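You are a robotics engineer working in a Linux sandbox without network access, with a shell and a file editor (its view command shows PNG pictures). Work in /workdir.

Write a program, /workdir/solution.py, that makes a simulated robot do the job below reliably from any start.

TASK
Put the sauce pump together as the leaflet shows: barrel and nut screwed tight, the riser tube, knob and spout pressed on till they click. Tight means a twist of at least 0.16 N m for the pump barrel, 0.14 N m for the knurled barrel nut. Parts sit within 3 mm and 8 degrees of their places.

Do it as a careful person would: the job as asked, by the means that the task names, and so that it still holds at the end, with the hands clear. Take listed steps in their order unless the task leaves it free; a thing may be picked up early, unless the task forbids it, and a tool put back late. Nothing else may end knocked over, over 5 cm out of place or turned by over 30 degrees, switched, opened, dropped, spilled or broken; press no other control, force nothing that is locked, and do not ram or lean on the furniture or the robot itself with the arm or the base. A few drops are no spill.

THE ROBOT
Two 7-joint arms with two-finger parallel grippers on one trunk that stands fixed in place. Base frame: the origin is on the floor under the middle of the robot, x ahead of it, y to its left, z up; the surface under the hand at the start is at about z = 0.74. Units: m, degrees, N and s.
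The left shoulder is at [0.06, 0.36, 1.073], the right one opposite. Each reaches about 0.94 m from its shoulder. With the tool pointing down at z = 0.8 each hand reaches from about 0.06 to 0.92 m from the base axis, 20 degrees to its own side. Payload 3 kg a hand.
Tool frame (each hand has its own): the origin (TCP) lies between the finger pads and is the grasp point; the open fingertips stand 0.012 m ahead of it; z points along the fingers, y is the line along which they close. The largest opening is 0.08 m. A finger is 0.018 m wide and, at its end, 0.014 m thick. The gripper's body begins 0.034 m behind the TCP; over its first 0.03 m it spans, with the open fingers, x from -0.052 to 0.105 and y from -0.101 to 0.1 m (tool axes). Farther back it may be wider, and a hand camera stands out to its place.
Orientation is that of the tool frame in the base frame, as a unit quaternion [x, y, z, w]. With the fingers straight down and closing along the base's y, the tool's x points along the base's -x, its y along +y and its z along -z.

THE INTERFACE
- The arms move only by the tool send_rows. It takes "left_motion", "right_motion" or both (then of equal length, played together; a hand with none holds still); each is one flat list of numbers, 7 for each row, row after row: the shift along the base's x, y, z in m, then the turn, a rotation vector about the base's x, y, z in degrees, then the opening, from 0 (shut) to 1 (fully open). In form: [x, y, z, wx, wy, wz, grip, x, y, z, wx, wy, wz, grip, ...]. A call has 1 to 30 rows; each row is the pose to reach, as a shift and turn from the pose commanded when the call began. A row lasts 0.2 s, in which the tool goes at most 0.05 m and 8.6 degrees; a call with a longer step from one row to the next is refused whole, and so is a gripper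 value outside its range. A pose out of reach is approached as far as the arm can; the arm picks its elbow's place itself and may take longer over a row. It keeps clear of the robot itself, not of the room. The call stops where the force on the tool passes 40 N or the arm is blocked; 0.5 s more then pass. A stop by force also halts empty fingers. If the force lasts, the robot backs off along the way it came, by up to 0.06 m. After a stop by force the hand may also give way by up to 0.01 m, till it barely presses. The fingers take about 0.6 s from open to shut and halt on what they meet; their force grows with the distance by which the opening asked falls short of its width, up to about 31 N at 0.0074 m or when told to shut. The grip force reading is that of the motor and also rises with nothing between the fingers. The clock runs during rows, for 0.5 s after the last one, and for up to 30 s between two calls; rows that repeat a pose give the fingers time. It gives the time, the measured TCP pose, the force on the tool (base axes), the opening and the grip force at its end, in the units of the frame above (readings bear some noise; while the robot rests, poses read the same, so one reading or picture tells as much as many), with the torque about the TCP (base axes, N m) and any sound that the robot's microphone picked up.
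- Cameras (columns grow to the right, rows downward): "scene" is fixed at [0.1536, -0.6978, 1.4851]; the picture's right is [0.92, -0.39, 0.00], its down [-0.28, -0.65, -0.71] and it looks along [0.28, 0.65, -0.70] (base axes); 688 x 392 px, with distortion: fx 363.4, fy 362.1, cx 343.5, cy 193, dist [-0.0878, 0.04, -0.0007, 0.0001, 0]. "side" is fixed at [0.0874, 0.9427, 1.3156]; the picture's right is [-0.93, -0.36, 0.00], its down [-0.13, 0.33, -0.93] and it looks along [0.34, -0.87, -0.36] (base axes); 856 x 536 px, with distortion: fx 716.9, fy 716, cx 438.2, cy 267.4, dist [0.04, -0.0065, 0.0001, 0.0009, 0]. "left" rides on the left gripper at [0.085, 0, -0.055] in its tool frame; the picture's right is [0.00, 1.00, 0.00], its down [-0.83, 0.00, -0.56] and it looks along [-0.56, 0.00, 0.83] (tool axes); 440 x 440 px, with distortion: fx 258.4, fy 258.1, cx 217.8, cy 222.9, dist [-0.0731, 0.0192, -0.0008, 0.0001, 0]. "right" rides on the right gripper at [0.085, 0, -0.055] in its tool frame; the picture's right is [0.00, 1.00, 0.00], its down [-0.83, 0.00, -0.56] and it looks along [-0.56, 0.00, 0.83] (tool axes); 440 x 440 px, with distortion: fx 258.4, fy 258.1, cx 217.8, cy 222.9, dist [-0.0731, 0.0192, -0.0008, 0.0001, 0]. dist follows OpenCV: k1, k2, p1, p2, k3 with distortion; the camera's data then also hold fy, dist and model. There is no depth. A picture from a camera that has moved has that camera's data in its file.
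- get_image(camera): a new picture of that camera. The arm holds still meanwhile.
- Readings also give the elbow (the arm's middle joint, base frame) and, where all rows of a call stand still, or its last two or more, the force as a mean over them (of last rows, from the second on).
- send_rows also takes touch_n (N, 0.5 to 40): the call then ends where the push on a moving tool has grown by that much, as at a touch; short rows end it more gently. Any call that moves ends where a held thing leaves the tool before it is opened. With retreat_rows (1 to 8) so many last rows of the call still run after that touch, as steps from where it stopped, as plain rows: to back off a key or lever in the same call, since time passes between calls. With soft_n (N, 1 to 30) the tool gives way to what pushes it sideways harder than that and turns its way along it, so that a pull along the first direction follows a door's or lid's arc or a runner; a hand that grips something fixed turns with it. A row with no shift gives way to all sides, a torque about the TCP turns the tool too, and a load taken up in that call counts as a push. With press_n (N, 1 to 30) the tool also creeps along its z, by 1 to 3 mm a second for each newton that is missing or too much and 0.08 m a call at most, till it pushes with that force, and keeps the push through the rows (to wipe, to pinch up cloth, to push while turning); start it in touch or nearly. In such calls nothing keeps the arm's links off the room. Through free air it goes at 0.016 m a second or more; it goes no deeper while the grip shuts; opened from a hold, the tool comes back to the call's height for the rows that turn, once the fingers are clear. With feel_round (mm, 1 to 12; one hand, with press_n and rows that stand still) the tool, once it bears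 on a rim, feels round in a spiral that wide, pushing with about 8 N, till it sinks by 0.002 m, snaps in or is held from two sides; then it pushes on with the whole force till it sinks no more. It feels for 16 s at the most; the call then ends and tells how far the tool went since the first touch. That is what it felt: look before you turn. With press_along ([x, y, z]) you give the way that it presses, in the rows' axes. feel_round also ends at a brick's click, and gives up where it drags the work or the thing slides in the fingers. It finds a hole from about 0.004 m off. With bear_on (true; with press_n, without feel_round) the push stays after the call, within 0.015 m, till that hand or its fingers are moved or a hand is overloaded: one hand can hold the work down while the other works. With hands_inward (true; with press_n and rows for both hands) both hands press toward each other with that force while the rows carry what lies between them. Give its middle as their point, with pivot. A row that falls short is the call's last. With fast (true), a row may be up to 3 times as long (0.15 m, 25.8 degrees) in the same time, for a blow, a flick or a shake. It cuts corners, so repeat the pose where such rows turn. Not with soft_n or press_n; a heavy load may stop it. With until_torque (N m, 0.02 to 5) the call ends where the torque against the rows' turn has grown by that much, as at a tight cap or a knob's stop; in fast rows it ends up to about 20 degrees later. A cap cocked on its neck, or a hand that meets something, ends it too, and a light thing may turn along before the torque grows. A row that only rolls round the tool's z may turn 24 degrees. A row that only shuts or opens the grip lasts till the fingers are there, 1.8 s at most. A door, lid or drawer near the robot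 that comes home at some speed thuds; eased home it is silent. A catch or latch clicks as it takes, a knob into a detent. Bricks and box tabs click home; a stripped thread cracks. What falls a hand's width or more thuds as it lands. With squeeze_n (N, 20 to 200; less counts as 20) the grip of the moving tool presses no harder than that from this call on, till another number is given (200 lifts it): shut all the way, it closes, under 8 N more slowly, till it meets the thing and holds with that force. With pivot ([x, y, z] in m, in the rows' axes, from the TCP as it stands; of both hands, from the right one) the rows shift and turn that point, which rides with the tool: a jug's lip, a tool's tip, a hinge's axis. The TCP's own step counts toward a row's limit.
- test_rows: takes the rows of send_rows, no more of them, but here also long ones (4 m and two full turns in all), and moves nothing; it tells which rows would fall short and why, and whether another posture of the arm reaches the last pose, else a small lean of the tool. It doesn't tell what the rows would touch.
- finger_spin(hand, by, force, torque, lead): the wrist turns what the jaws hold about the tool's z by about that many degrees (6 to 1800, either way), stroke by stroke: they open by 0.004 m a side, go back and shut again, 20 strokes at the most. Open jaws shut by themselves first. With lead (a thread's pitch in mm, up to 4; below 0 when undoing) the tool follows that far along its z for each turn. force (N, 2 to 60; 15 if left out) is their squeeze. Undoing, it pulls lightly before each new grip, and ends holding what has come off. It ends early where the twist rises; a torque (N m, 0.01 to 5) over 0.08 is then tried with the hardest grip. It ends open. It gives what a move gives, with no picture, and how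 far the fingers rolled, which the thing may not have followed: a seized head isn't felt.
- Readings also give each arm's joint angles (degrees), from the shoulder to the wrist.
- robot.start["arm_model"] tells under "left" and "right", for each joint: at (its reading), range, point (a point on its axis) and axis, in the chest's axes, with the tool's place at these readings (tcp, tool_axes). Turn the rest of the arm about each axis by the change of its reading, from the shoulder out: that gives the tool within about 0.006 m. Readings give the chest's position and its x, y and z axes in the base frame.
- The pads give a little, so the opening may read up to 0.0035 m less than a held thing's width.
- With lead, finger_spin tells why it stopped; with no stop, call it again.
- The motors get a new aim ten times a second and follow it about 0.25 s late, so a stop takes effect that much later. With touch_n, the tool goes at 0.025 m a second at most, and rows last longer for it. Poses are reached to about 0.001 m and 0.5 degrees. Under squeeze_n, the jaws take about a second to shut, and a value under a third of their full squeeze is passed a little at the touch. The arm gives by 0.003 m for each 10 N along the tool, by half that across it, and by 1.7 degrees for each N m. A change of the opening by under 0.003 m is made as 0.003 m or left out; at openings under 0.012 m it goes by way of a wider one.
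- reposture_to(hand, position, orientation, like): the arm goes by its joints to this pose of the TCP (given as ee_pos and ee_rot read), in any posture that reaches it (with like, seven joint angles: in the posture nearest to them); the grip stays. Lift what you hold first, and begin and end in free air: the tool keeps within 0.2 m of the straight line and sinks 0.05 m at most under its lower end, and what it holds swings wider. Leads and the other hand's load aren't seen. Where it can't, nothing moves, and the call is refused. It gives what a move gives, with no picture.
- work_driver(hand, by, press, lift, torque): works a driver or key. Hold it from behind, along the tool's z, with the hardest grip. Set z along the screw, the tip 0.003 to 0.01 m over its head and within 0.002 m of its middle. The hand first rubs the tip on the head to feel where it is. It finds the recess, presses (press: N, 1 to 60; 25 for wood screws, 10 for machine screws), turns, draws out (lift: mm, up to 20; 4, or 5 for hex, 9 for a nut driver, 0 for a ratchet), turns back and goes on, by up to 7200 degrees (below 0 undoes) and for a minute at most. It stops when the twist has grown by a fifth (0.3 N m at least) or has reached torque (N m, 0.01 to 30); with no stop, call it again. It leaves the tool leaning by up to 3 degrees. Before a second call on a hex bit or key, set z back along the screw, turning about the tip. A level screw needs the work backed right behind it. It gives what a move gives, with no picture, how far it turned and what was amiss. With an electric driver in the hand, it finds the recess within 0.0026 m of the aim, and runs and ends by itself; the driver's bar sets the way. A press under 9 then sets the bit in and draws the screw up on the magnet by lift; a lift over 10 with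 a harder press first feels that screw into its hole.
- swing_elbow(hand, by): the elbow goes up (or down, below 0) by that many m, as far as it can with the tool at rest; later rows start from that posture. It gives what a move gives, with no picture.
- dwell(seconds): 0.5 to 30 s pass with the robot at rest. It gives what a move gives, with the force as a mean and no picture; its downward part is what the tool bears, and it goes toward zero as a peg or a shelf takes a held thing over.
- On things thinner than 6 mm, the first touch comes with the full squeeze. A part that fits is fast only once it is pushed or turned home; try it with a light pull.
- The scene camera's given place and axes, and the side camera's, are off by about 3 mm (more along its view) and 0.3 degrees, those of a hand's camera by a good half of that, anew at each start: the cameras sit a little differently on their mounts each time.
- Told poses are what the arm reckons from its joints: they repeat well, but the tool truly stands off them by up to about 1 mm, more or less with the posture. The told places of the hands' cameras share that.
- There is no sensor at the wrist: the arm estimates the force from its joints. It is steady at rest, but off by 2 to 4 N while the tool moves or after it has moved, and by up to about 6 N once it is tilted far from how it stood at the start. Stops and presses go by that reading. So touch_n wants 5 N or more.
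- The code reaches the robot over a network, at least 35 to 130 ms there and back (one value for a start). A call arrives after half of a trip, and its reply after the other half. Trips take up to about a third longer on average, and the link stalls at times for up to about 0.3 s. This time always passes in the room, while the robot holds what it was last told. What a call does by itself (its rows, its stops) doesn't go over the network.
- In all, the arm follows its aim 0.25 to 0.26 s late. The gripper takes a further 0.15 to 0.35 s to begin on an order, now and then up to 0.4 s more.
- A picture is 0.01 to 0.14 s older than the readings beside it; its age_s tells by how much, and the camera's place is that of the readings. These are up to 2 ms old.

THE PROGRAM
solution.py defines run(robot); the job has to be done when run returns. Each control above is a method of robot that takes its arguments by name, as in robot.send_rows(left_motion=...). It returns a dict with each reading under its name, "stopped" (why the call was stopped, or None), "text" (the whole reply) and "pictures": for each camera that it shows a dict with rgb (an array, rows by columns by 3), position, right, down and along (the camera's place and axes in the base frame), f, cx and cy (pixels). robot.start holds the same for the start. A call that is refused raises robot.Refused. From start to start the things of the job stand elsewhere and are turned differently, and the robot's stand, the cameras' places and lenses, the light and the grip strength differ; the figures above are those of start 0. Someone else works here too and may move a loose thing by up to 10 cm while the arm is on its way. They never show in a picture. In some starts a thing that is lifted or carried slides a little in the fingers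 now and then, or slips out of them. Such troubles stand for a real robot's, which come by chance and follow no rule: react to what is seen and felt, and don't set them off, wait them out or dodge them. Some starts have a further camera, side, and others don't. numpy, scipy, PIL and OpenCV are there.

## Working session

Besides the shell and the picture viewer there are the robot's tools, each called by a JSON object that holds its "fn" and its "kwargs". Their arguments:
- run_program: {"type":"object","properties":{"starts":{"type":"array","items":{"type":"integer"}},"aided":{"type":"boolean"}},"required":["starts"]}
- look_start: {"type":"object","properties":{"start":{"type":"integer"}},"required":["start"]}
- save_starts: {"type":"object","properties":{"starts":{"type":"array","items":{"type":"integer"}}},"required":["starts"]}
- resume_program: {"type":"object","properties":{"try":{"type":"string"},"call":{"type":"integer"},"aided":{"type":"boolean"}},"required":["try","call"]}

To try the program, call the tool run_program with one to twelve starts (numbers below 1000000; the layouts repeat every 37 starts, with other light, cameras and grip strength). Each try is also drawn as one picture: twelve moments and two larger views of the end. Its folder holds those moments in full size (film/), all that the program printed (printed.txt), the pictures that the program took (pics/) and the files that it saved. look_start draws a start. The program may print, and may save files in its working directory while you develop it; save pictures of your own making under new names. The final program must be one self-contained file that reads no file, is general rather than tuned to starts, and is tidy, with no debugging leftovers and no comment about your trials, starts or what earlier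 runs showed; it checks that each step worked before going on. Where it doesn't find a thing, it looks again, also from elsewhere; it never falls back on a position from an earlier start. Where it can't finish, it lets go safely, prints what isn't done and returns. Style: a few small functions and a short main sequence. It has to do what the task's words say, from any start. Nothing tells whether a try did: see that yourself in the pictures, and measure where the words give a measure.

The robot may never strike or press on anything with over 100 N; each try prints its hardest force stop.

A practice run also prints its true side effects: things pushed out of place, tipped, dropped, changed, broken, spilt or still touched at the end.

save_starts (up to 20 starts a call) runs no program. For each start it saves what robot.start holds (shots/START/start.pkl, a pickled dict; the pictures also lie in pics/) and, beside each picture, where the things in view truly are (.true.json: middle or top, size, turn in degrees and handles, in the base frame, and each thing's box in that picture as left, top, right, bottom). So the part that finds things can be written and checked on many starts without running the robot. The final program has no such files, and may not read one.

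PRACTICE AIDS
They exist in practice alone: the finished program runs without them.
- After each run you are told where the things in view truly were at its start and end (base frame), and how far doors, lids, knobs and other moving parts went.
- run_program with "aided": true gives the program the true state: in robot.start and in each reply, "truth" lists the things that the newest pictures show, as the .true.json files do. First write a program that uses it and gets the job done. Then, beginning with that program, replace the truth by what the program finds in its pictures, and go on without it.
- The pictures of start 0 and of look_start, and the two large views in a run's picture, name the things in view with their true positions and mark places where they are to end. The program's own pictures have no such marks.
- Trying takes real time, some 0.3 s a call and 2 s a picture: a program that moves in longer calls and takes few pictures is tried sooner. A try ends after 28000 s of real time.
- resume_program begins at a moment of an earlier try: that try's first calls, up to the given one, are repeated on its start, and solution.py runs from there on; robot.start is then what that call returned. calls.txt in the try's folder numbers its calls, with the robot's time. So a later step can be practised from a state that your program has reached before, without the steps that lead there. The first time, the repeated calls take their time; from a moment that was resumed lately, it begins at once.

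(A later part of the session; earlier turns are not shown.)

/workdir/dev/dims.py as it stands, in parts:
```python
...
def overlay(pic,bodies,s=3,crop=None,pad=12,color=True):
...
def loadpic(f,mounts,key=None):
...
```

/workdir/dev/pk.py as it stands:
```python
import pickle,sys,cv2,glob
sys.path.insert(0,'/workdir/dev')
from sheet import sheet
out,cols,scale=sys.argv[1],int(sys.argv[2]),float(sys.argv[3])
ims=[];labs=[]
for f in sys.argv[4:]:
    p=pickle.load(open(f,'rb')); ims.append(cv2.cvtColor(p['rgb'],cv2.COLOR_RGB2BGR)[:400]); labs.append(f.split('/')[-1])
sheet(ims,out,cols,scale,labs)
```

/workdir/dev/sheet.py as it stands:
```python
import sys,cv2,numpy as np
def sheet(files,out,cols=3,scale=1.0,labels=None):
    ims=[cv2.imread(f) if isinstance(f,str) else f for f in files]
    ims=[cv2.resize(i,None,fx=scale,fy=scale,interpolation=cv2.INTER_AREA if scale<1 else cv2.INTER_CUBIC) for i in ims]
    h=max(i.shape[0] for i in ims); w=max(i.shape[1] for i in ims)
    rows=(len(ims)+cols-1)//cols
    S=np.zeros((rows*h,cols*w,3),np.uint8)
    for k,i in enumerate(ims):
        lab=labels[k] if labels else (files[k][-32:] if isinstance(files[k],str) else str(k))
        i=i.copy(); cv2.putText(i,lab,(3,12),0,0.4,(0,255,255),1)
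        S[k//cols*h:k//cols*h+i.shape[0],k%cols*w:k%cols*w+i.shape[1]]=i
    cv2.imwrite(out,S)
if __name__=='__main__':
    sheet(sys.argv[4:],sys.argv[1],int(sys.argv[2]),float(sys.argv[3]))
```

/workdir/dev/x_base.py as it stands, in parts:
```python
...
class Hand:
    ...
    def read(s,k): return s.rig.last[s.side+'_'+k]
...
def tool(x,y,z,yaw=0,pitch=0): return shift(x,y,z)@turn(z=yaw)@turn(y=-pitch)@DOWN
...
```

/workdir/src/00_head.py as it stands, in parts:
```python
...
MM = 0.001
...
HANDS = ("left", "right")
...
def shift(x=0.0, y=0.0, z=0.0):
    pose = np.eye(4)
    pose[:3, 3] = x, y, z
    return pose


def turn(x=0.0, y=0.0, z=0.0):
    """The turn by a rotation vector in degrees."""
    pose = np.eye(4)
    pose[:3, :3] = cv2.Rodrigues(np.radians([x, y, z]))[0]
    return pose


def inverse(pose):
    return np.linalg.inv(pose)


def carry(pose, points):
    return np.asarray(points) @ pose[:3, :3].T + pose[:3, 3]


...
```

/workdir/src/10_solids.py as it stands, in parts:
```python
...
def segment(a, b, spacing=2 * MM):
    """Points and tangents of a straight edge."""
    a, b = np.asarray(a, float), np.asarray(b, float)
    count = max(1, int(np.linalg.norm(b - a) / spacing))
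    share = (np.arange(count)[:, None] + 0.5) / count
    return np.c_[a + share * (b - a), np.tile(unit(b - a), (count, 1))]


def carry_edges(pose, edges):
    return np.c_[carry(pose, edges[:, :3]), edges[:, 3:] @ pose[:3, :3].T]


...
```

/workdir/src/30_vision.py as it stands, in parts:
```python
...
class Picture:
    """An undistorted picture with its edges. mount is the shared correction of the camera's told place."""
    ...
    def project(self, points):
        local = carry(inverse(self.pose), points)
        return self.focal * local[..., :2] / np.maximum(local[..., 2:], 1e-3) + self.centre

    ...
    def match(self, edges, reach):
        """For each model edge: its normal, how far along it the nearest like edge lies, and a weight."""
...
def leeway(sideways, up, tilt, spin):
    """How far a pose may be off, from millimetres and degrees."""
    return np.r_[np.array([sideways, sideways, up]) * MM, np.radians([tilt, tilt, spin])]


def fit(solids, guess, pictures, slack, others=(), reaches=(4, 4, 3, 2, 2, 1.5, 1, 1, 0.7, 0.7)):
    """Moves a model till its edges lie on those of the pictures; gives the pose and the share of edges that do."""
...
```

{"fn": "run_program", "kwargs": {"starts": [38,40,45,47,54,57,59,65,39,41,42,43], "aided": true}}

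```text
start 38: the program ran to its end; ended at 72 s after 54 calls; force stops 0; side effects: none; picture: runs/023_start38/film.png
truly, at the start (base frame, m): valve block middle [0.54, -0.146, 0.764], turned -95.0 degrees; large valve ball middle [0.44, 0.065, 0.771], turned -90.0 degrees; small valve ball middle [0.44, -0.005, 0.767], turned -90.0 degrees; barrel seal middle [0.445, 0.133, 0.764], turned -90.0 degrees; pump lid middle [0.655, -0.375, 0.772], turned -90.0 degrees; return spring middle [0.359, 0.147, 0.756], turned 87.0 degrees; plunger middle [0.445, 0.197, 0.794], turned 171.0 degrees; portion collar middle [0.385, -0.383, 0.755], turned 88.0 degrees; portion collar middle [0.528, -0.383, 0.759], turned -111.0 degrees; pump barrel middle [0.655, 0.125, 0.798], turned -90.0 degrees; riser tube middle [0.655, 0.015, 0.821], turned -90.0 degrees; knurled barrel nut middle [0.545, -0.31, 0.762], turned -90.0 degrees; plunger knob middle [0.431, -0.31, 0.765], turned 119.0 degrees; sauce spout middle [0.497, -0.472, 0.759], turned -137.0 degrees; barrel board middle [0.555, 0.065, 0.757], turned -90.0 degrees; lid board middle [0.555, -0.375, 0.752], turned -90.0 degrees
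truly, at the end (base frame, m): valve block middle [0.54, -0.146, 0.764], turned -95.0 degrees; large valve ball middle [0.44, 0.065, 0.771], turned -90.0 degrees; small valve ball middle [0.44, -0.005, 0.767], turned -90.0 degrees; barrel seal middle [0.445, 0.133, 0.764], turned -90.0 degrees; pump lid middle [0.655, -0.375, 0.772], turned -90.0 degrees; return spring middle [0.359, 0.147, 0.756], turned 87.0 degrees; plunger middle [0.445, 0.197, 0.794], turned 171.0 degrees; portion collar middle [0.385, -0.383, 0.755], turned 88.0 degrees; portion collar middle [0.528, -0.383, 0.759], turned -111.0 degrees; pump barrel middle [0.655, 0.125, 0.798], turned -90.0 degrees; riser tube middle [0.655, 0.015, 0.821], turned -90.0 degrees; knurled barrel nut middle [0.545, -0.31, 0.762], turned -90.0 degrees; plunger knob middle [0.431, -0.31, 0.765], turned 119.0 degrees; sauce spout middle [0.497, -0.472, 0.759], turned -137.0 degrees; lid board middle [0.555, -0.375, 0.752], turned -90.0 degrees

start 40: the program ran to its end; ended at 76 s after 53 calls; force stops 0; side effects: none; picture: runs/023_start40/film.png
truly, at the start (base frame, m): valve block middle [0.604, -0.007, 0.764], turned -82.0 degrees; large valve ball middle [0.54, 0.215, 0.771], turned -90.0 degrees; small valve ball middle [0.54, 0.145, 0.767], turned -90.0 degrees; barrel seal middle [0.545, 0.283, 0.764], turned -90.0 degrees; pump lid middle [0.755, -0.225, 0.772], turned -90.0 degrees; return spring middle [0.596, 0.206, 0.78], turned 167.0 degrees; plunger middle [0.492, 0.366, 0.794], turned -14.0 degrees; portion collar middle [0.502, -0.213, 0.759], turned 174.0 degrees; portion collar middle [0.56, -0.22, 0.759], turned 35.0 degrees; pump barrel middle [0.755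, 0.275, 0.798], turned -90.0 degrees; riser tube middle [0.716, 0.181, 0.768], turned -138.0 degrees; knurled barrel nut middle [0.627, -0.164, 0.762], turned 11.0 degrees; plunger knob middle [0.537, -0.145, 0.765], turned -2.0 degrees; sauce spout middle [0.605, -0.367, 0.754], turned -101.0 degrees; barrel board middle [0.655, 0.215, 0.757], turned -90.0 degrees; lid board middle [0.655, -0.225, 0.752], turned -90.0 degrees
truly, at the end (base frame, m): valve block middle [0.604, -0.007, 0.764], turned -82.0 degrees; large valve ball middle [0.54, 0.215, 0.771], turned -90.0 degrees; small valve ball middle [0.54, 0.145, 0.767], turned -90.0 degrees; barrel seal middle [0.545, 0.283, 0.764], turned -90.0 degrees; pump lid middle [0.755, -0.225, 0.772], turned -90.0 degrees; return spring middle [0.596, 0.206, 0.78], turned 167.0 degrees; plunger middle [0.492, 0.366, 0.794], turned -14.0 degrees; portion collar middle [0.502, -0.213, 0.759], turned 174.0 degrees; portion collar middle [0.56, -0.22, 0.759], turned 35.0 degrees; pump barrel middle [0.755, 0.275, 0.798], turned -90.0 degrees; riser tube middle [0.716, 0.181, 0.768], turned -138.0 degrees; knurled barrel nut middle [0.627, -0.164, 0.762], turned 11.0 degrees; plunger knob middle [0.537, -0.145, 0.765], turned -2.0 degrees; sauce spout middle [0.605, -0.367, 0.754], turned -101.0 degrees; lid board middle [0.655, -0.225, 0.752], turned -90.0 degrees

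start 45: the program ran to its end; ended at 77 s after 54 calls; force stops 0; side effects: none; picture: runs/023_start45/film.png
truly, at the start (base frame, m): valve block middle [0.501, -0.017, 0.764], turned -84.0 degrees; large valve ball middle [0.39, 0.215, 0.771], turned -90.0 degrees; small valve ball middle [0.39, 0.145, 0.767], turned -90.0 degrees; barrel seal middle [0.395, 0.283, 0.764], turned -90.0 degrees; pump lid middle [0.605, -0.225, 0.772], turned -90.0 degrees; return spring middle [0.432, 0.175, 0.78], turned 91.0 degrees; plunger middle [0.326, 0.347, 0.794], turned 1.0 degrees; portion collar middle [0.499, -0.246, 0.759], turned -160.0 degrees; portion collar middle [0.34, -0.241, 0.753], turned 145.0 degrees; pump barrel middle [0.605, 0.275, 0.798], turned -90.0 degrees; riser tube middle [0.691, 0.18, 0.755], turned 10.0 degrees; knurled barrel nut middle [0.466, -0.159, 0.762], turned 39.0 degrees; plunger knob middle [0.339, -0.152, 0.76], turned 171.0 degrees; sauce spout middle [0.483, -0.39, 0.749], turned 30.0 degrees; sauce pump leaflet middle [0.811, 0.016, 0.873], turned -88.0 degrees; barrel board middle [0.505, 0.215, 0.757], turned -90.0 degrees
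truly, at the end (base frame, m): valve block middle [0.501, -0.017, 0.764], turned -84.0 degrees; large valve ball middle [0.39, 0.215, 0.771], turned -90.0 degrees; small valve ball middle [0.39, 0.145, 0.767], turned -90.0 degrees; barrel seal middle [0.395, 0.283, 0.764], turned -90.0 degrees; pump lid middle [0.605, -0.225, 0.772], turned -90.0 degrees; return spring middle [0.432, 0.175, 0.78], turned 91.0 degrees; plunger middle [0.326, 0.347, 0.794], turned 1.0 degrees; portion collar middle [0.499, -0.246, 0.759], turned -160.0 degrees; portion collar middle [0.34, -0.241, 0.753], turned 145.0 degrees; pump barrel middle [0.605, 0.275, 0.798], turned -90.0 degrees; riser tube middle [0.691, 0.18, 0.755], turned 10.0 degrees; knurled barrel nut middle [0.466, -0.159, 0.762], turned 39.0 degrees; plunger knob middle [0.339, -0.152, 0.76], turned 171.0 degrees; sauce spout middle [0.483, -0.39, 0.749], turned 30.0 degrees; lid board middle [0.505, -0.225, 0.752], turned -90.0 degrees

start 47: the program ran to its end; ended at 71 s after 53 calls; force stops 0; side effects: none; picture: runs/023_start47/film.png
truly, at the start (base frame, m): valve block middle [0.554, -0.05, 0.764], turned -83.0 degrees; large valve ball middle [0.49, 0.165, 0.771], turned -90.0 degrees; small valve ball middle [0.49, 0.095, 0.767], turned -90.0 degrees; barrel seal middle [0.495, 0.233, 0.764], turned -90.0 degrees; pump lid middle [0.694, -0.276, 0.772], turned -90.0 degrees; return spring middle [0.413, 0.136, 0.756], turned -84.0 degrees; plunger middle [0.597, 0.139, 0.807], turned 139.0 degrees; portion collar middle [0.592, -0.3, 0.759], turned 47.0 degrees; portion collar middle [0.442, -0.292, 0.759], turned -16.0 degrees; pump barrel middle [0.705, 0.225,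 0.798], turned -90.0 degrees; riser tube middle [0.755, 0.124, 0.767], turned 43.0 degrees; knurled barrel nut middle [0.55, -0.22, 0.762], turned 12.0 degrees; plunger knob middle [0.489, -0.212, 0.765], turned -90.0 degrees; sauce spout middle [0.542, -0.427, 0.749], turned 164.0 degrees; barrel board middle [0.605, 0.165, 0.757], turned -90.0 degrees; lid board middle [0.594, -0.276, 0.752], turned -90.0 degrees
truly, at the end (base frame, m): valve block middle [0.554, -0.05, 0.764], turned -83.0 degrees; large valve ball middle [0.49, 0.165, 0.771], turned -90.0 degrees; small valve ball middle [0.49, 0.095, 0.767], turned -90.0 degrees; barrel seal middle [0.495, 0.233, 0.764], turned -90.0 degrees; pump lid middle [0.694, -0.276, 0.772], turned -90.0 degrees; return spring middle [0.413, 0.136, 0.756], turned -84.0 degrees; plunger middle [0.597, 0.139, 0.807], turned 139.0 degrees; portion collar middle [0.592, -0.3, 0.759], turned 47.0 degrees; portion collar middle [0.442, -0.292, 0.759], turned -16.0 degrees; pump barrel middle [0.705, 0.225, 0.798], turned -90.0 degrees; riser tube middle [0.755, 0.124, 0.767], turned 43.0 degrees; knurled barrel nut middle [0.55, -0.22, 0.762], turned 12.0 degrees; plunger knob middle [0.489, -0.212, 0.765], turned -90.0 degrees; sauce spout middle [0.542, -0.427, 0.749], turned 164.0 degrees; lid board middle [0.594, -0.276, 0.752], turned -90.0 degrees

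start 54: the program ran to its end; ended at 71 s after 53 calls; force stops 0; side effects: none; picture: runs/023_start54/film.png
truly, at the start (base frame, m): valve block middle [0.517, 0.008, 0.764], turned -83.0 degrees; large valve ball middle [0.431, 0.231, 0.771], turned -93.0 degrees; small valve ball middle [0.428, 0.161, 0.767], turned -93.0 degrees; barrel seal middle [0.439, 0.299, 0.764], turned -93.0 degrees; pump lid middle [0.646, -0.226, 0.772], turned -90.0 degrees; return spring middle [0.561, 0.193, 0.78], turned -10.0 degrees; plunger middle [0.434, 0.36, 0.794], turned 140.0 degrees; portion collar middle [0.511, -0.235, 0.759], turned -90.0 degrees; portion collar middle [0.423, -0.252, 0.759], turned 87.0 degrees; pump barrel middle [0.649, 0.281, 0.798], turned -93.0 degrees; riser tube middle [0.643, 0.171, 0.821], turned -93.0 degrees; knurled barrel nut middle [0.537, -0.16, 0.762], turned -90.0 degrees; plunger knob middle [0.442, -0.159, 0.765], turned -90.0 degrees; sauce spout middle [0.554, -0.373, 0.754], turned 52.0 degrees; lid board middle [0.546, -0.225, 0.752], turned -90.0 degrees; barrel board middle [0.546, 0.226, 0.757], turned -93.0 degrees
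truly, at the end (base frame, m): valve block middle [0.517, 0.008, 0.764], turned -83.0 degrees; large valve ball middle [0.431, 0.231, 0.771], turned -93.0 degrees; small valve ball middle [0.428, 0.161, 0.767], turned -93.0 degrees; barrel seal middle [0.439, 0.299, 0.764], turned -93.0 degrees; pump lid middle [0.646, -0.226, 0.772], turned -90.0 degrees; return spring middle [0.561, 0.193, 0.78], turned -10.0 degrees; plunger middle [0.434, 0.36, 0.794], turned 140.0 degrees; portion collar middle [0.511, -0.235, 0.759], turned -90.0 degrees; portion collar middle [0.423, -0.252, 0.759], turned 87.0 degrees; pump barrel middle [0.649, 0.281, 0.798], turned -93.0 degrees; riser tube middle [0.643, 0.171, 0.821], turned -93.0 degrees; knurled barrel nut middle [0.537, -0.16, 0.762], turned -90.0 degrees; plunger knob middle [0.442, -0.159, 0.765], turned -90.0 degrees; sauce spout middle [0.554, -0.373, 0.754], turned 52.0 degrees; lid board middle [0.546, -0.225, 0.752], turned -90.0 degrees; sauce pump leaflet middle [0.836, -0.099, 0.873], turned -88.0 degrees

start 57: the program ran to its end; ended at 75 s after 53 calls; force stops 0; side effects: none; picture: runs/023_start57/film.png
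truly, at the start (base frame, m): valve block middle [0.644, -0.002, 0.764], turned -81.0 degrees; large valve ball middle [0.534, 0.215, 0.771], turned -90.0 degrees; small valve ball middle [0.534, 0.145, 0.767], turned -90.0 degrees; barrel seal middle [0.539, 0.283, 0.764], turned -90.0 degrees; pump lid middle [0.755, -0.225, 0.772], turned -90.0 degrees; return spring middle [0.527, 0.374, 0.756], turned 178.0 degrees; plunger middle [0.639, 0.198, 0.807], turned -85.0 degrees; portion collar middle [0.66, -0.207, 0.759], turned -104.0 degrees; portion collar middle [0.601, -0.239, 0.759], turned 97.0 degrees; pump barrel middle [0.749, 0.274, 0.798], turned -90.0 degrees; riser tube middle [0.848, 0.149, 0.755], turned 179.0 degrees; knurled barrel nut middle [0.605, -0.148, 0.762], turned 85.0 degrees; plunger knob middle [0.509, -0.169, 0.765], turned -149.0 degrees; sauce spout middle [0.612, -0.395, 0.749], turned 117.0 degrees; barrel board middle [0.649, 0.215, 0.757], turned -90.0 degrees; lid board middle [0.655, -0.225, 0.752], turned -90.0 degrees
truly, at the end (base frame, m): valve block middle [0.644, -0.002, 0.764], turned -81.0 degrees; large valve ball middle [0.534, 0.215, 0.771], turned -90.0 degrees; small valve ball middle [0.534, 0.145, 0.767], turned -90.0 degrees; barrel seal middle [0.539, 0.283, 0.764], turned -90.0 degrees; pump lid middle [0.755, -0.225, 0.772], turned -90.0 degrees; return spring middle [0.527, 0.374, 0.756], turned 178.0 degrees; plunger middle [0.639, 0.198, 0.807], turned -85.0 degrees; portion collar middle [0.66, -0.207, 0.759], turned -104.0 degrees; portion collar middle [0.601, -0.239, 0.759], turned 97.0 degrees; pump barrel middle [0.749, 0.274, 0.798], turned -90.0 degrees; riser tube middle [0.848, 0.149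, 0.755], turned 179.0 degrees; knurled barrel nut middle [0.605, -0.148, 0.762], turned 85.0 degrees; plunger knob middle [0.509, -0.169, 0.765], turned -149.0 degrees; sauce spout middle [0.612, -0.395, 0.749], turned 117.0 degrees; lid board middle [0.655, -0.225, 0.752], turned -90.0 degrees

start 59: the program ran to its end; ended at 74 s after 54 calls; force stops 0; side effects: none; picture: runs/023_start59/film.png
truly, at the start (base frame, m): valve block middle [0.563, -0.055, 0.764], turned -89.0 degrees; large valve ball middle [0.44, 0.165, 0.771], turned -90.0 degrees; small valve ball middle [0.44, 0.095, 0.767], turned -90.0 degrees; barrel seal middle [0.445, 0.233, 0.764], turned -90.0 degrees; pump lid middle [0.655, -0.275, 0.772], turned -90.0 degrees; return spring middle [0.562, 0.139, 0.78], turned -106.0 degrees; plunger middle [0.414, 0.302, 0.794], turned -88.0 degrees; portion collar middle [0.52, -0.285, 0.759], turned -90.0 degrees; portion collar middle [0.449, -0.261, 0.759], turned -160.0 degrees; pump barrel middle [0.655, 0.225, 0.798], turned -90.0 degrees; riser tube middle [0.626, 0.129, 0.768], turned 175.0 degrees; knurled barrel nut middle [0.545, -0.21, 0.762], turned -90.0 degrees; plunger knob middle [0.414, -0.2, 0.765], turned 132.0 degrees; sauce spout middle [0.38, -0.336, 0.754], turned 3.0 degrees; barrel board middle [0.555, 0.165, 0.757], turned -90.0 degrees; lid board middle [0.555, -0.275, 0.752], turned -90.0 degrees
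truly, at the end (base frame, m): valve block middle [0.563, -0.055, 0.764], turned -89.0 degrees; large valve ball middle [0.44, 0.165, 0.771], turned -90.0 degrees; small valve ball middle [0.44, 0.095, 0.767], turned -90.0 degrees; barrel seal middle [0.445, 0.233, 0.764], turned -90.0 degrees; pump lid middle [0.655, -0.275, 0.772], turned -90.0 degrees; return spring middle [0.562, 0.139, 0.78], turned -106.0 degrees; plunger middle [0.414, 0.302, 0.794], turned -88.0 degrees; portion collar middle [0.52, -0.285, 0.759], turned -90.0 degrees; portion collar middle [0.449, -0.261, 0.759], turned -160.0 degrees; pump barrel middle [0.655, 0.225, 0.798], turned -90.0 degrees; riser tube middle [0.626, 0.129, 0.768], turned 175.0 degrees; knurled barrel nut middle [0.545, -0.21, 0.762], turned -90.0 degrees; plunger knob middle [0.414, -0.2, 0.765], turned 132.0 degrees; sauce spout middle [0.38, -0.336, 0.754], turned 3.0 degrees; lid board middle [0.555, -0.275, 0.752], turned -90.0 degrees

start 65: the program ran to its end; ended at 77 s after 53 calls; force stops 0; side effects: none; picture: runs/023_start65/film.png
truly, at the start (base frame, m): valve block middle [0.56, 0.05, 0.764], turned -103.0 degrees; large valve ball middle [0.44, 0.265, 0.771], turned -90.0 degrees; small valve ball middle [0.44, 0.195, 0.767], turned -90.0 degrees; barrel seal middle [0.445, 0.333, 0.764], turned -90.0 degrees; pump lid middle [0.655, -0.175, 0.772], turned -90.0 degrees; return spring middle [0.582, 0.219, 0.78], turned 166.0 degrees; plunger middle [0.421, 0.464, 0.751], turned 171.0 degrees; portion collar middle [0.548, -0.201, 0.759], turned 41.0 degrees; portion collar middle [0.492, -0.186, 0.759], turned 69.0 degrees; pump barrel middle [0.655, 0.325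, 0.798], turned -90.0 degrees; riser tube middle [0.655, 0.215, 0.821], turned -90.0 degrees; knurled barrel nut middle [0.518, -0.12, 0.762], turned 89.0 degrees; plunger knob middle [0.45, -0.11, 0.765], turned -90.0 degrees; sauce spout middle [0.594, -0.326, 0.749], turned -49.0 degrees; barrel board middle [0.555, 0.265, 0.757], turned -90.0 degrees; lid board middle [0.555, -0.175, 0.752], turned -90.0 degrees
truly, at the end (base frame, m): valve block middle [0.56, 0.05, 0.764], turned -103.0 degrees; large valve ball middle [0.44, 0.265, 0.771], turned -90.0 degrees; small valve ball middle [0.44, 0.195, 0.767], turned -90.0 degrees; barrel seal middle [0.445, 0.333, 0.764], turned -90.0 degrees; pump lid middle [0.655, -0.175, 0.772], turned -90.0 degrees; return spring middle [0.582, 0.219, 0.78], turned 166.0 degrees; plunger middle [0.421, 0.464, 0.751], turned 171.0 degrees; portion collar middle [0.548, -0.201, 0.759], turned 41.0 degrees; portion collar middle [0.492, -0.186, 0.759], turned 69.0 degrees; pump barrel middle [0.655, 0.325, 0.798], turned -90.0 degrees; riser tube middle [0.655, 0.215, 0.821], turned -90.0 degrees; knurled barrel nut middle [0.518, -0.12, 0.762], turned 89.0 degrees; plunger knob middle [0.45, -0.11, 0.765], turned -90.0 degrees; sauce spout middle [0.594, -0.326, 0.749], turned -49.0 degrees; lid board middle [0.555, -0.175, 0.752], turned -90.0 degrees

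start 39: the program ran to its end; ended at 74 s after 53 calls; force stops 0; side effects: none; picture: runs/023_start39/film.png
truly, at the start (base frame, m): valve block middle [0.545, 0.044, 0.764], turned -88.0 degrees; large valve ball middle [0.422, 0.267, 0.771], turned -91.0 degrees; small valve ball middle [0.421, 0.197, 0.767], turned -91.0 degrees; barrel seal middle [0.427, 0.335, 0.764], turned -91.0 degrees; pump lid middle [0.657, -0.178, 0.772], turned -91.0 degrees; return spring middle [0.543, 0.243, 0.78], turned 89.0 degrees; plunger middle [0.522, 0.316, 0.807], turned -91.0 degrees; portion collar middle [0.57, -0.185, 0.759], turned 147.0 degrees; portion collar middle [0.391, -0.136, 0.753], turned 37.0 degrees; pump barrel middle [0.637, 0.325, 0.798], turned -91.0 degrees; riser tube middle [0.636, 0.215, 0.821], turned -91.0 degrees; knurled barrel nut middle [0.547, -0.111, 0.762], turned -91.0 degrees; plunger knob middle [0.47, -0.125, 0.765], turned -23.0 degrees; sauce spout middle [0.401, -0.27, 0.756], turned -163.0 degrees; lid board middle [0.557, -0.177, 0.752], turned -91.0 degrees; barrel board middle [0.537, 0.266, 0.757], turned -91.0 degrees
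truly, at the end (base frame, m): valve block middle [0.545, 0.044, 0.764], turned -88.0 degrees; large valve ball middle [0.422, 0.267, 0.771], turned -91.0 degrees; small valve ball middle [0.421, 0.197, 0.767], turned -91.0 degrees; barrel seal middle [0.427, 0.335, 0.764], turned -91.0 degrees; pump lid middle [0.657, -0.178, 0.772], turned -91.0 degrees; return spring middle [0.543, 0.243, 0.78], turned 89.0 degrees; plunger middle [0.522, 0.316, 0.807], turned -91.0 degrees; portion collar middle [0.57, -0.185, 0.759], turned 147.0 degrees; portion collar middle [0.391, -0.136, 0.753], turned 37.0 degrees; pump barrel middle [0.637, 0.325, 0.798], turned -91.0 degrees; riser tube middle [0.636, 0.215, 0.821], turned -91.0 degrees; knurled barrel nut middle [0.547, -0.111, 0.762], turned -91.0 degrees; plunger knob middle [0.47, -0.125, 0.765], turned -23.0 degrees; sauce spout middle [0.401, -0.27, 0.756], turned -163.0 degrees; lid board middle [0.557, -0.177, 0.752], turned -91.0 degrees

start 41: the program ran to its end; ended at 76 s after 53 calls; force stops 0; side effects: none; picture: runs/023_start41/film.png
truly, at the start (base frame, m): valve block middle [0.638, -0.059, 0.764], turned -74.0 degrees; large valve ball middle [0.54, 0.165, 0.771], turned -90.0 degrees; small valve ball middle [0.54, 0.095, 0.767], turned -90.0 degrees; barrel seal middle [0.545, 0.233, 0.764], turned -90.0 degrees; pump lid middle [0.755, -0.275, 0.772], turned -90.0 degrees; return spring middle [0.598, 0.145, 0.78], turned -108.0 degrees; plunger middle [0.68, 0.155, 0.807], turned 121.0 degrees; portion collar middle [0.492, -0.278, 0.754], turned 96.0 degrees; portion collar middle [0.658, -0.302, 0.759], turned 177.0 degrees; pump barrel middle [0.755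, 0.225, 0.798], turned -90.0 degrees; riser tube middle [0.811, 0.132, 0.767], turned 70.0 degrees; knurled barrel nut middle [0.619, -0.215, 0.762], turned -102.0 degrees; plunger knob middle [0.529, -0.205, 0.765], turned 93.0 degrees; sauce spout middle [0.547, -0.396, 0.758], turned -25.0 degrees; barrel board middle [0.655, 0.165, 0.757], turned -90.0 degrees; lid board middle [0.655, -0.275, 0.752], turned -90.0 degrees
truly, at the end (base frame, m): valve block middle [0.638, -0.059, 0.764], turned -74.0 degrees; large valve ball middle [0.54, 0.165, 0.771], turned -90.0 degrees; small valve ball middle [0.54, 0.095, 0.767], turned -90.0 degrees; barrel seal middle [0.545, 0.233, 0.764], turned -90.0 degrees; pump lid middle [0.755, -0.275, 0.772], turned -90.0 degrees; return spring middle [0.598, 0.145, 0.78], turned -108.0 degrees; plunger middle [0.68, 0.155, 0.807], turned 121.0 degrees; portion collar middle [0.492, -0.278, 0.754], turned 96.0 degrees; portion collar middle [0.658, -0.302, 0.759], turned 177.0 degrees; pump barrel middle [0.755, 0.225, 0.798], turned -90.0 degrees; riser tube middle [0.811, 0.132, 0.767], turned 70.0 degrees; knurled barrel nut middle [0.619, -0.215, 0.762], turned -102.0 degrees; plunger knob middle [0.529, -0.205, 0.765], turned 93.0 degrees; sauce spout middle [0.547, -0.396, 0.758], turned -25.0 degrees; lid board middle [0.655, -0.275, 0.752], turned -90.0 degrees

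start 42: the program ran to its end; ended at 73 s after 53 calls; force stops 0; side effects: none; picture: runs/023_start42/film.png
truly, at the start (base frame, m): valve block middle [0.613, -0.054, 0.764], turned -70.0 degrees; large valve ball middle [0.54, 0.165, 0.771], turned -90.0 degrees; small valve ball middle [0.54, 0.095, 0.767], turned -90.0 degrees; barrel seal middle [0.545, 0.233, 0.764], turned -90.0 degrees; pump lid middle [0.755, -0.275, 0.772], turned -90.0 degrees; return spring middle [0.474, 0.149, 0.767], turned -43.0 degrees; plunger middle [0.504, 0.311, 0.794], turned -152.0 degrees; portion collar middle [0.652, -0.288, 0.759], turned -93.0 degrees; portion collar middle [0.55, -0.285, 0.759], turned -90.0 degrees; pump barrel middle [0.755, 0.225, 0.798], turned -90.0 degrees; riser tube middle [0.794, 0.117, 0.768], turned 105.0 degrees; knurled barrel nut middle [0.645, -0.21, 0.762], turned -90.0 degrees; plunger knob middle [0.528, -0.219, 0.765], turned -146.0 degrees; sauce spout middle [0.642, -0.413, 0.749], turned 172.0 degrees; lid board middle [0.655, -0.275, 0.752], turned -90.0 degrees; barrel board middle [0.655, 0.165, 0.757], turned -90.0 degrees
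truly, at the end (base frame, m): valve block middle [0.613, -0.054, 0.764], turned -70.0 degrees; large valve ball middle [0.54, 0.165, 0.771], turned -90.0 degrees; small valve ball middle [0.54, 0.095, 0.767], turned -90.0 degrees; barrel seal middle [0.545, 0.233, 0.764], turned -90.0 degrees; pump lid middle [0.755, -0.275, 0.772], turned -90.0 degrees; return spring middle [0.474, 0.149, 0.767], turned -43.0 degrees; plunger middle [0.504, 0.311, 0.794], turned -152.0 degrees; portion collar middle [0.652, -0.288, 0.759], turned -93.0 degrees; portion collar middle [0.55, -0.285, 0.759], turned -90.0 degrees; pump barrel middle [0.755, 0.225, 0.798], turned -90.0 degrees; riser tube middle [0.794, 0.117, 0.768], turned 105.0 degrees; knurled barrel nut middle [0.645, -0.21, 0.762], turned -90.0 degrees; plunger knob middle [0.528, -0.219, 0.765], turned -146.0 degrees; sauce spout middle [0.642, -0.413, 0.749], turned 172.0 degrees; lid board middle [0.655, -0.275, 0.752], turned -90.0 degrees

start 43: the program ran to its end; ended at 76 s after 53 calls; force stops 0; side effects: none; picture: runs/023_start43/film.png
truly, at the start (base frame, m): valve block middle [0.635, -0.049, 0.764], turned -99.0 degrees; large valve ball middle [0.54, 0.165, 0.771], turned -90.0 degrees; small valve ball middle [0.54, 0.095, 0.767], turned -90.0 degrees; barrel seal middle [0.545, 0.233, 0.764], turned -90.0 degrees; pump lid middle [0.762, -0.281, 0.772], turned -87.0 degrees; return spring middle [0.589, 0.15, 0.78], turned 121.0 degrees; plunger middle [0.475, 0.289, 0.794], turned 96.0 degrees; portion collar middle [0.473, -0.26, 0.746], turned 166.0 degrees; portion collar middle [0.61, -0.32, 0.759], turned -127.0 degrees; pump barrel middle [0.755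, 0.225, 0.798], turned -90.0 degrees; riser tube middle [0.755, 0.115, 0.821], turned -90.0 degrees; knurled barrel nut middle [0.662, -0.209, 0.762], turned -96.0 degrees; plunger knob middle [0.542, -0.216, 0.765], turned -58.0 degrees; sauce spout middle [0.521, -0.396, 0.76], turned -123.0 degrees; lid board middle [0.663, -0.287, 0.752], turned -87.0 degrees; barrel board middle [0.655, 0.165, 0.757], turned -90.0 degrees
truly, at the end (base frame, m): valve block middle [0.635, -0.049, 0.764], turned -99.0 degrees; large valve ball middle [0.54, 0.165, 0.771], turned -90.0 degrees; small valve ball middle [0.54, 0.095, 0.767], turned -90.0 degrees; barrel seal middle [0.545, 0.233, 0.764], turned -90.0 degrees; pump lid middle [0.762, -0.281, 0.772], turned -87.0 degrees; return spring middle [0.589, 0.15, 0.78], turned 121.0 degrees; plunger middle [0.475, 0.289, 0.794], turned 96.0 degrees; portion collar middle [0.473, -0.26, 0.746], turned 166.0 degrees; portion collar middle [0.61, -0.32, 0.759], turned -127.0 degrees; pump barrel middle [0.755, 0.225, 0.798], turned -90.0 degrees; riser tube middle [0.755, 0.115, 0.821], turned -90.0 degrees; knurled barrel nut middle [0.662, -0.209, 0.762], turned -96.0 degrees; plunger knob middle [0.542, -0.216, 0.765], turned -58.0 degrees; sauce spout middle [0.521, -0.396, 0.76], turned -123.0 degrees; lid board middle [0.663, -0.287, 0.752], turned -87.0 degrees
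```

```bash
cd /workdir; D=runs/023_start45; python dev/pk.py /tmp/a.png 4 0.9 $D/Lw.pkl $D/Rw.pkl $D/L0.pkl $D/L1.pkl $D/L2.pkl $D/L3.pkl $D/R0.pkl $D/R1.pkl $D/R2.pkl $D/R3.pkl $D/tube0.pkl $D/spout0.pkl
```

```text
(no output)
```

View /tmp/a.png

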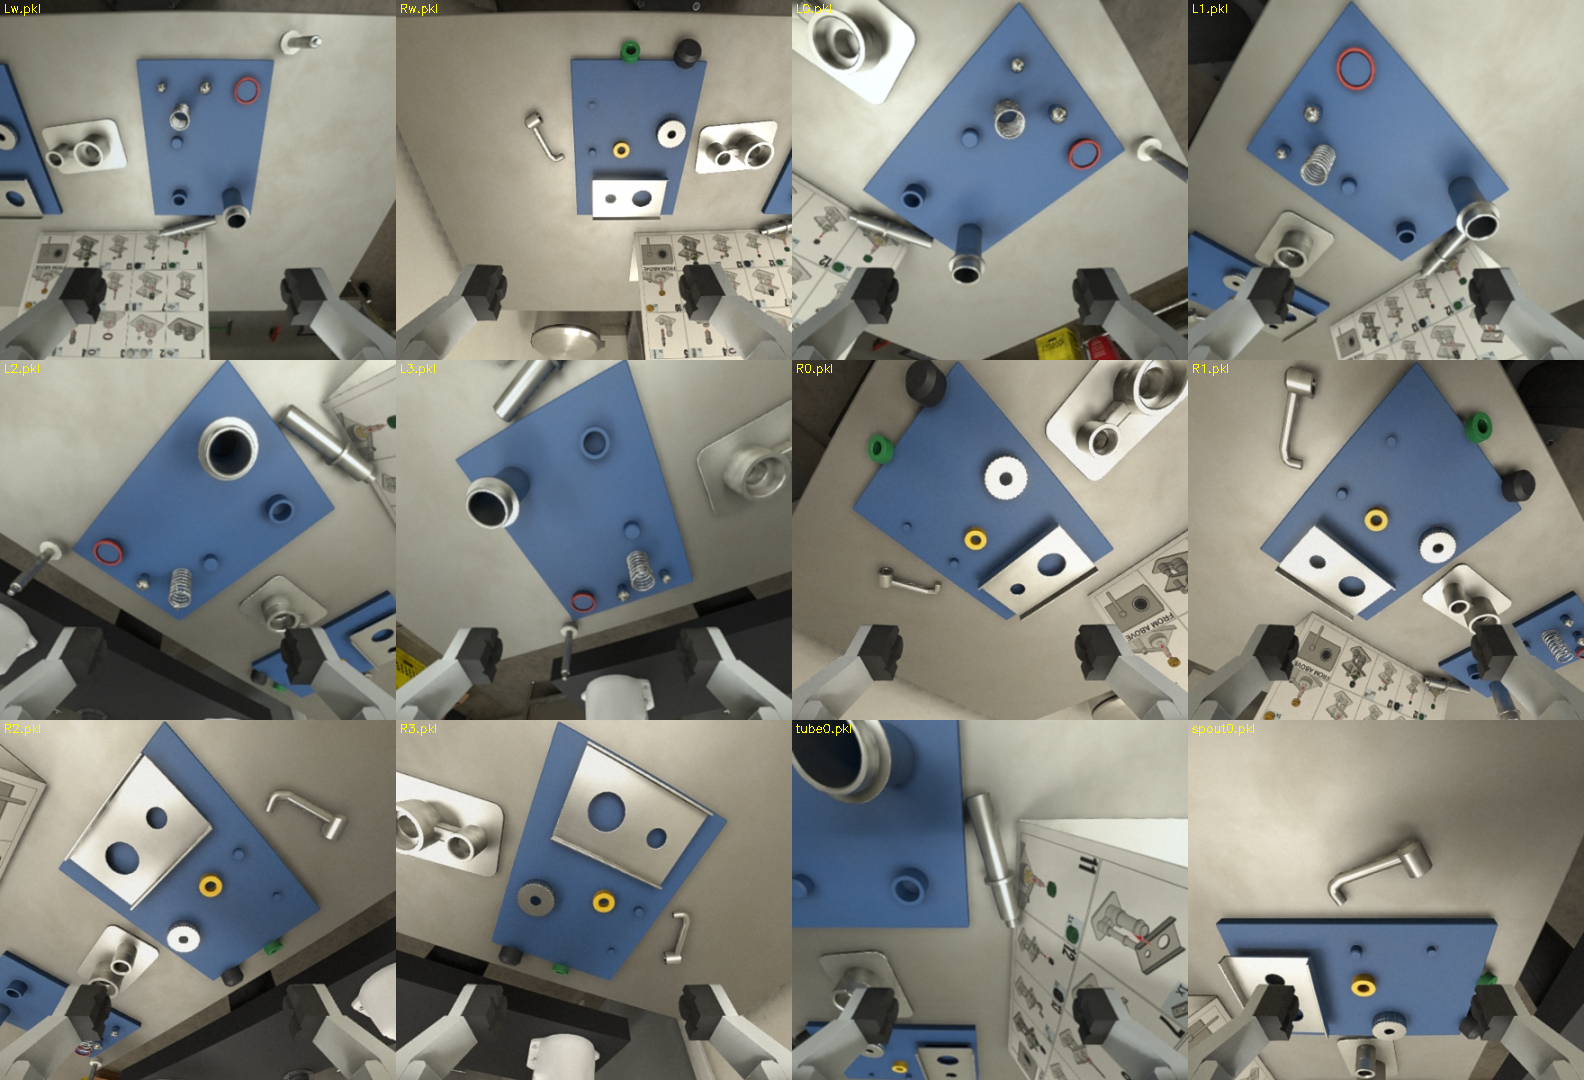

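```bash
cd /workdir; cat > dev/ds.py <<'EOF'
exec(open('/workdir/dev/dims.py').read()); exec(open('/workdir/src/20_parts.py').read())
import os
STARTS=[38,40,45,47,54,57,59,65,39,41,42,43]
def load(s,run='023'):
    M={}; ps={os.path.basename(f)[:-4]:loadpic(f,M) for f in sorted(glob.glob(f'/workdir/runs/{run}_start{s}/*.pkl'))}
    T={}
    for p in ps.values():
        for t in p.truth: 
            n=t['name']
            if n=='portion collar': n+=str(t['centre'])
            T[n]=t
    return ps,T,M
def rectify(p,F,x0,x1,y0,y1,res=0.001):
    X,Y=np.meshgrid(np.arange(x0,x1,res),np.arange(y0,y1,res))
    uv=p.project(carry(F,np.stack([X,Y,0*X],-1))).astype(np.float32)
    return cv2.cvtColor(cv2.remap(p.image,uv[...,0],uv[...,1],cv2.INTER_CUBIC).clip(0,255).astype(np.uint8),cv2.COLOR_RGB2BGR)
EOF
cat > /tmp/l.py <<'EOF'
exec(open('/workdir/dev/ds.py').read())
ims=[]
for s in STARTS:
    ps,T,M=load(s); t=T.get('sauce pump leaflet'); print(s,t and (t['centre'],t['size'],t['yaw'],t['tilt'],t['foot_top_z']), T['barrel board']['centre'])
    if s in (45,54):
        F=shift(*t['centre'][:2],0.74)@turn(z=t['yaw']+90)@shift(x=-0.0965)@turn(y=35)
        F=F@np.array([[0,0,1,0],[-1,0,0,0],[0,-1,0,0],[0,0,0,1.]])
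        for k in ('Lw','Rw','R1'): ims.append(rectify(ps[k],F,-0.25,0.25,-0.35,0.03))
sheet(ims,'/tmp/a.png',3,1)
EOF
python /tmp/l.py
```

```text
38 ([0.845, -0.162, 0.873], [0.42, 0.193, 0.265], -90.0, 0, [0.74, 1.005]) [0.555, 0.065, 0.757]
40 ([0.942, -0.088, 0.873], [0.42, 0.193, 0.265], -92.0, 0, [0.74, 1.005]) [0.655, 0.215, 0.757]
45 ([0.811, 0.016, 0.873], [0.42, 0.193, 0.265], -88.0, 0, [0.74, 1.005]) [0.505, 0.215, 0.757]
47 ([0.91, -0.052, 0.873], [0.42, 0.193, 0.265], -91.0, 0, [0.74, 1.005]) [0.605, 0.165, 0.757]
54 ([0.836, -0.099, 0.873], [0.42, 0.193, 0.265], -88.0, 0, [0.74, 1.005]) [0.546, 0.226, 0.757]
57 ([0.957, -0.006, 0.873], [0.42, 0.193, 0.265], -90.0, 0, [0.74, 1.005]) [0.649, 0.215, 0.757]
59 ([0.858, 0.02, 0.873], [0.42, 0.193, 0.265], -84.0, 0, [0.74, 1.005]) [0.555, 0.165, 0.757]
65 ([0.855, 0.083, 0.873], [0.42, 0.193, 0.265], -90.0, 0, [0.74, 1.005]) [0.555, 0.265, 0.757]
39 ([0.855, 0.079, 0.873], [0.42, 0.193, 0.265], -85.0, 0, [0.74, 1.005]) [0.537, 0.266, 0.757]
41 ([0.958, -0.069, 0.873], [0.42, 0.193, 0.265], -90.0, 0, [0.74, 1.005]) [0.655, 0.165, 0.757]
42 ([0.961, -0.033, 0.873], [0.42, 0.193, 0.265], -90.0, 0, [0.74, 1.005]) [0.655, 0.165, 0.757]
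43 ([0.944, -0.028, 0.873], [0.42, 0.193, 0.265], -92.0, 0, [0.74, 1.005]) [0.655, 0.165, 0.757]
```

View /tmp/a.png

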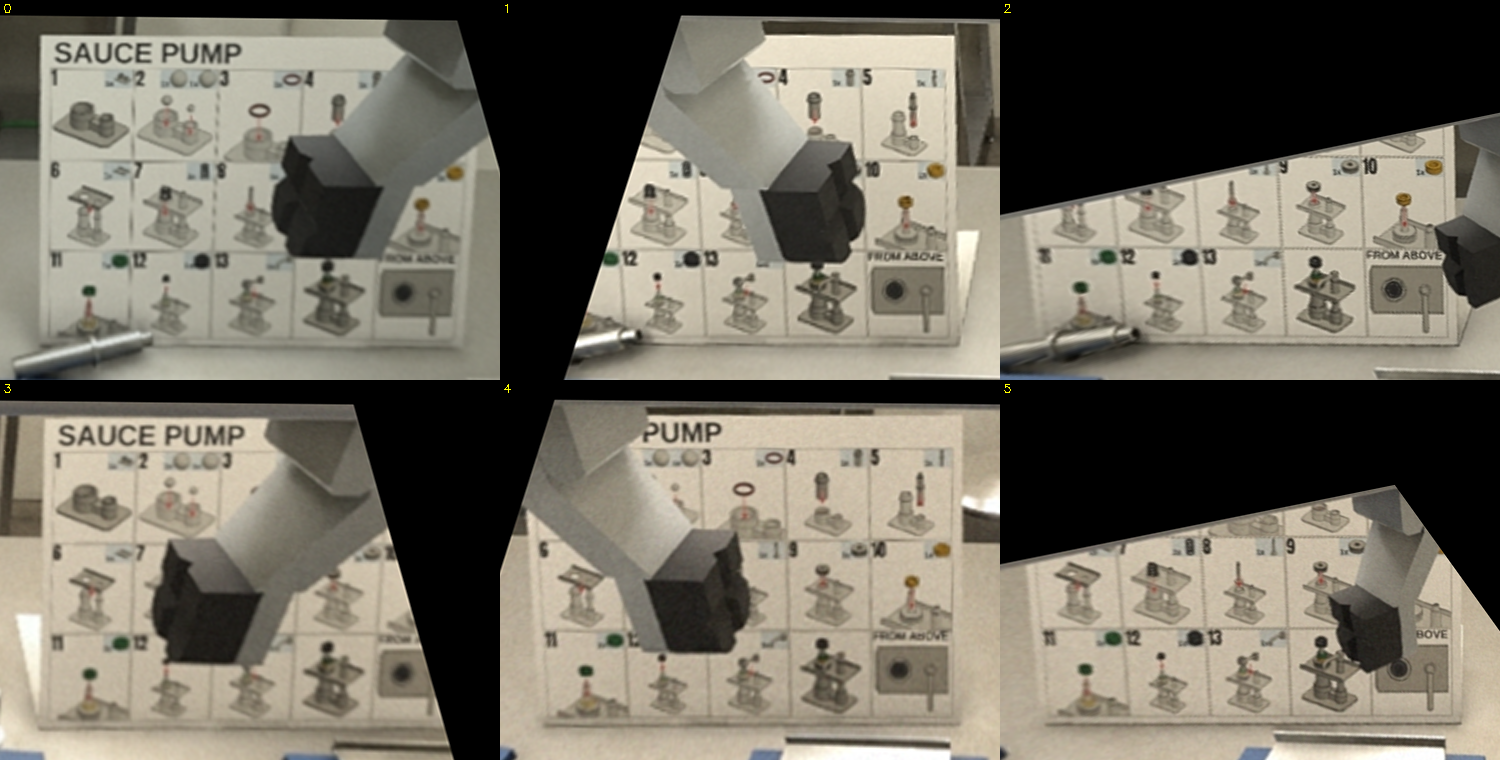

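```bash
cd /workdir; cat > /tmp/c.py <<'EOF'
exec(open('/workdir/dev/ds.py').read())
class Wire(Solid):
    def __init__(s,lines,sp=1):
        s.edges=np.vstack([segment(np.array(a)*MM,np.array(b)*MM,sp*MM) for a,b in lines]); s.low,s.high=s.edges[:,:3].min(0),s.edges[:,:3].max(0)
    def hides(s,start,way,reach): return np.zeros(len(start),bool)
def FW(w=80):
    out=[]
    for sg in (1,-1):
        p=lambda x,y,z:(x,sg*(w/2+y),z)
        out+=[(p(8.7,1,9.83),p(8.7,12.3,9.83)),(p(8.7,2,-5.02),p(8.7,7.5,-5.02)),(p(8.7,9.12,-4),p(8.57,9.12,8.6)),(p(8.7,14,-4),p(8.52,14,8.6)),(p(-8.7,1.5,-5.09),p(-8.7,7,-5.09)),(p(-7.6,8.2,-5.02),p(7.7,8.2,-5.02))]
    return [Wire(out)]
def meanpic(s,h):
    ds=[pickle.load(open(f'/workdir/runs/023_start{s}/{h[0].upper()}{k}.pkl','rb')) for k in 'w0123']
    d={**ds[0],'rgb':np.mean([d['rgb'] for d in ds],0)}; r=d['read']
    T=shift(*r[h+'_ee_pos']); T[:3,:3]=Rotation.from_quat(r[h+'_ee_rot']).as_matrix()
    p=Picture(d,np.eye(4)); p.tool=T; p.w=r[h+'_gripper_width']; return p
def fingerfit(p):
    W=FW(); c=[p.tool@shift(*np.array(d)*MM) for d in itertools.product(np.arange(-6,6.1,1),np.arange(-5,5.1,1),(-4,-2,0,2,4))]
    e=W[0].edges; sc=[p.match(carry_edges(T,e),1.5)[2].sum() for T in c]
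    return max((fit(W,c[i],[p],leeway(2,2,0.01,0.01),reaches=(2,1.5,1,1,0.7,0.7)) for i in np.argsort(sc)[-4:]),key=lambda r:r[1])
if __name__=='__main__':
  ims=[]; out={}
  for s in STARTS:
    for h in HANDS:
        p=meanpic(s,h); T,a=fingerfit(p); out[s,h]=(inverse(p.tool)@T)[:3,3]
        print(s,h,p.w,round(a,2),(out[s,h]*1000).round(2),((inverse(p.tool)@p.told)[:3,3]*1000).round(1))
        if len(ims)<4: ims.append(overlay(p,[(FW(),T)],4)[270*4:440*4,0:140*4])
  pickle.dump(out,open('/tmp/fing.pkl','wb'))
  sheet(ims,'/tmp/a.png',4,0.7)
EOF
cp /tmp/c.py dev/fing.py; time python /tmp/c.py
```

```text
38 left 0.0799 0.8 [ 2.96  0.63 -0.2 ] [ 85.2   0.7 -54.4]
38 right 0.0799 0.78 [-2.88  0.63  1.59] [ 83.5   0.2 -55.3]
40 left 0.0801 0.79 [-0.2  -0.97  1.79] [ 84.5   0.3 -54.7]
40 right 0.0801 0.83 [ 1.67 -2.31 -0.68] [ 84.8  -1.5 -55.2]
45 left 0.08 0.72 [ 1.07 -0.55 -1.94] [ 85.8   0.7 -54.6]
45 right 0.08 0.83 [-1.25  1.24 -1.21] [ 83.3   0.9 -55.5]
47 left 0.08 0.75 [-0.74 -0.32 -0.09] [ 84.7  -0.3 -54.5]
47 right 0.08 0.75 [ 1.55  0.53 -1.56] [ 86.8   0.1 -55.3]
54 left 0.0801 0.72 [1.03 1.31 0.73] [ 85.1   0.9 -54.4]
54 right 0.0801 0.8 [-2.2  -0.57 -0.74] [ 83.3  -0.1 -55.4]
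57 left 0.08 0.81 [-0.8  -0.04  0.05] [ 84.2   0.3 -54.1]
57 right 0.08 0.84 [-1.44 -2.01 -0.28] [ 84.9  -1.9 -55.4]
59 left 0.0799 0.76 [-0.74 -0.74  2.5 ] [ 84.2   0.4 -54.2]
59 right 0.0799 0.8 [ 1.36 -2.66 -2.  ] [ 85.   -2.4 -55.3]
65 left 0.08 0.69 [ 3.44 -0.69 -1.5 ] [ 85.6  -0.9 -54.7]
65 right 0.08 0.8 [0.36 0.28 0.24] [ 86.5   1.2 -55.7]
39 left 0.0799 0.69 [ 1.57  1.28 -0.08] [ 85.5   0.5 -54.5]
39 right 0.0799 0.74 [-1.37  1.68 -2.21] [ 83.4   0.5 -55.3]
41 left 0.0801 0.82 [0.74 0.32 0.23] [ 84.5  -0.5 -54.2]
41 right 0.0801 0.8 [ 1.08  0.5  -1.21] [ 86.1  -0.8 -55.4]
42 left 0.08 0.8 [-1.18  0.95  1.19] [ 85.6   0.2 -54.3]
42 right 0.08 0.85 [-2.18  0.48 -0.72] [ 83.6   1.9 -55.7]
43 left 0.0801 0.77 [0.31 0.83 0.1 ] [ 84.9  -0.5 -54.3]
43 right 0.0801 0.77 [ 1.21 -1.57 -0.48] [ 86.2  -0.6 -55.6]
real	0m5.201s
user	0m5.273s
sys	0m0.226s
```

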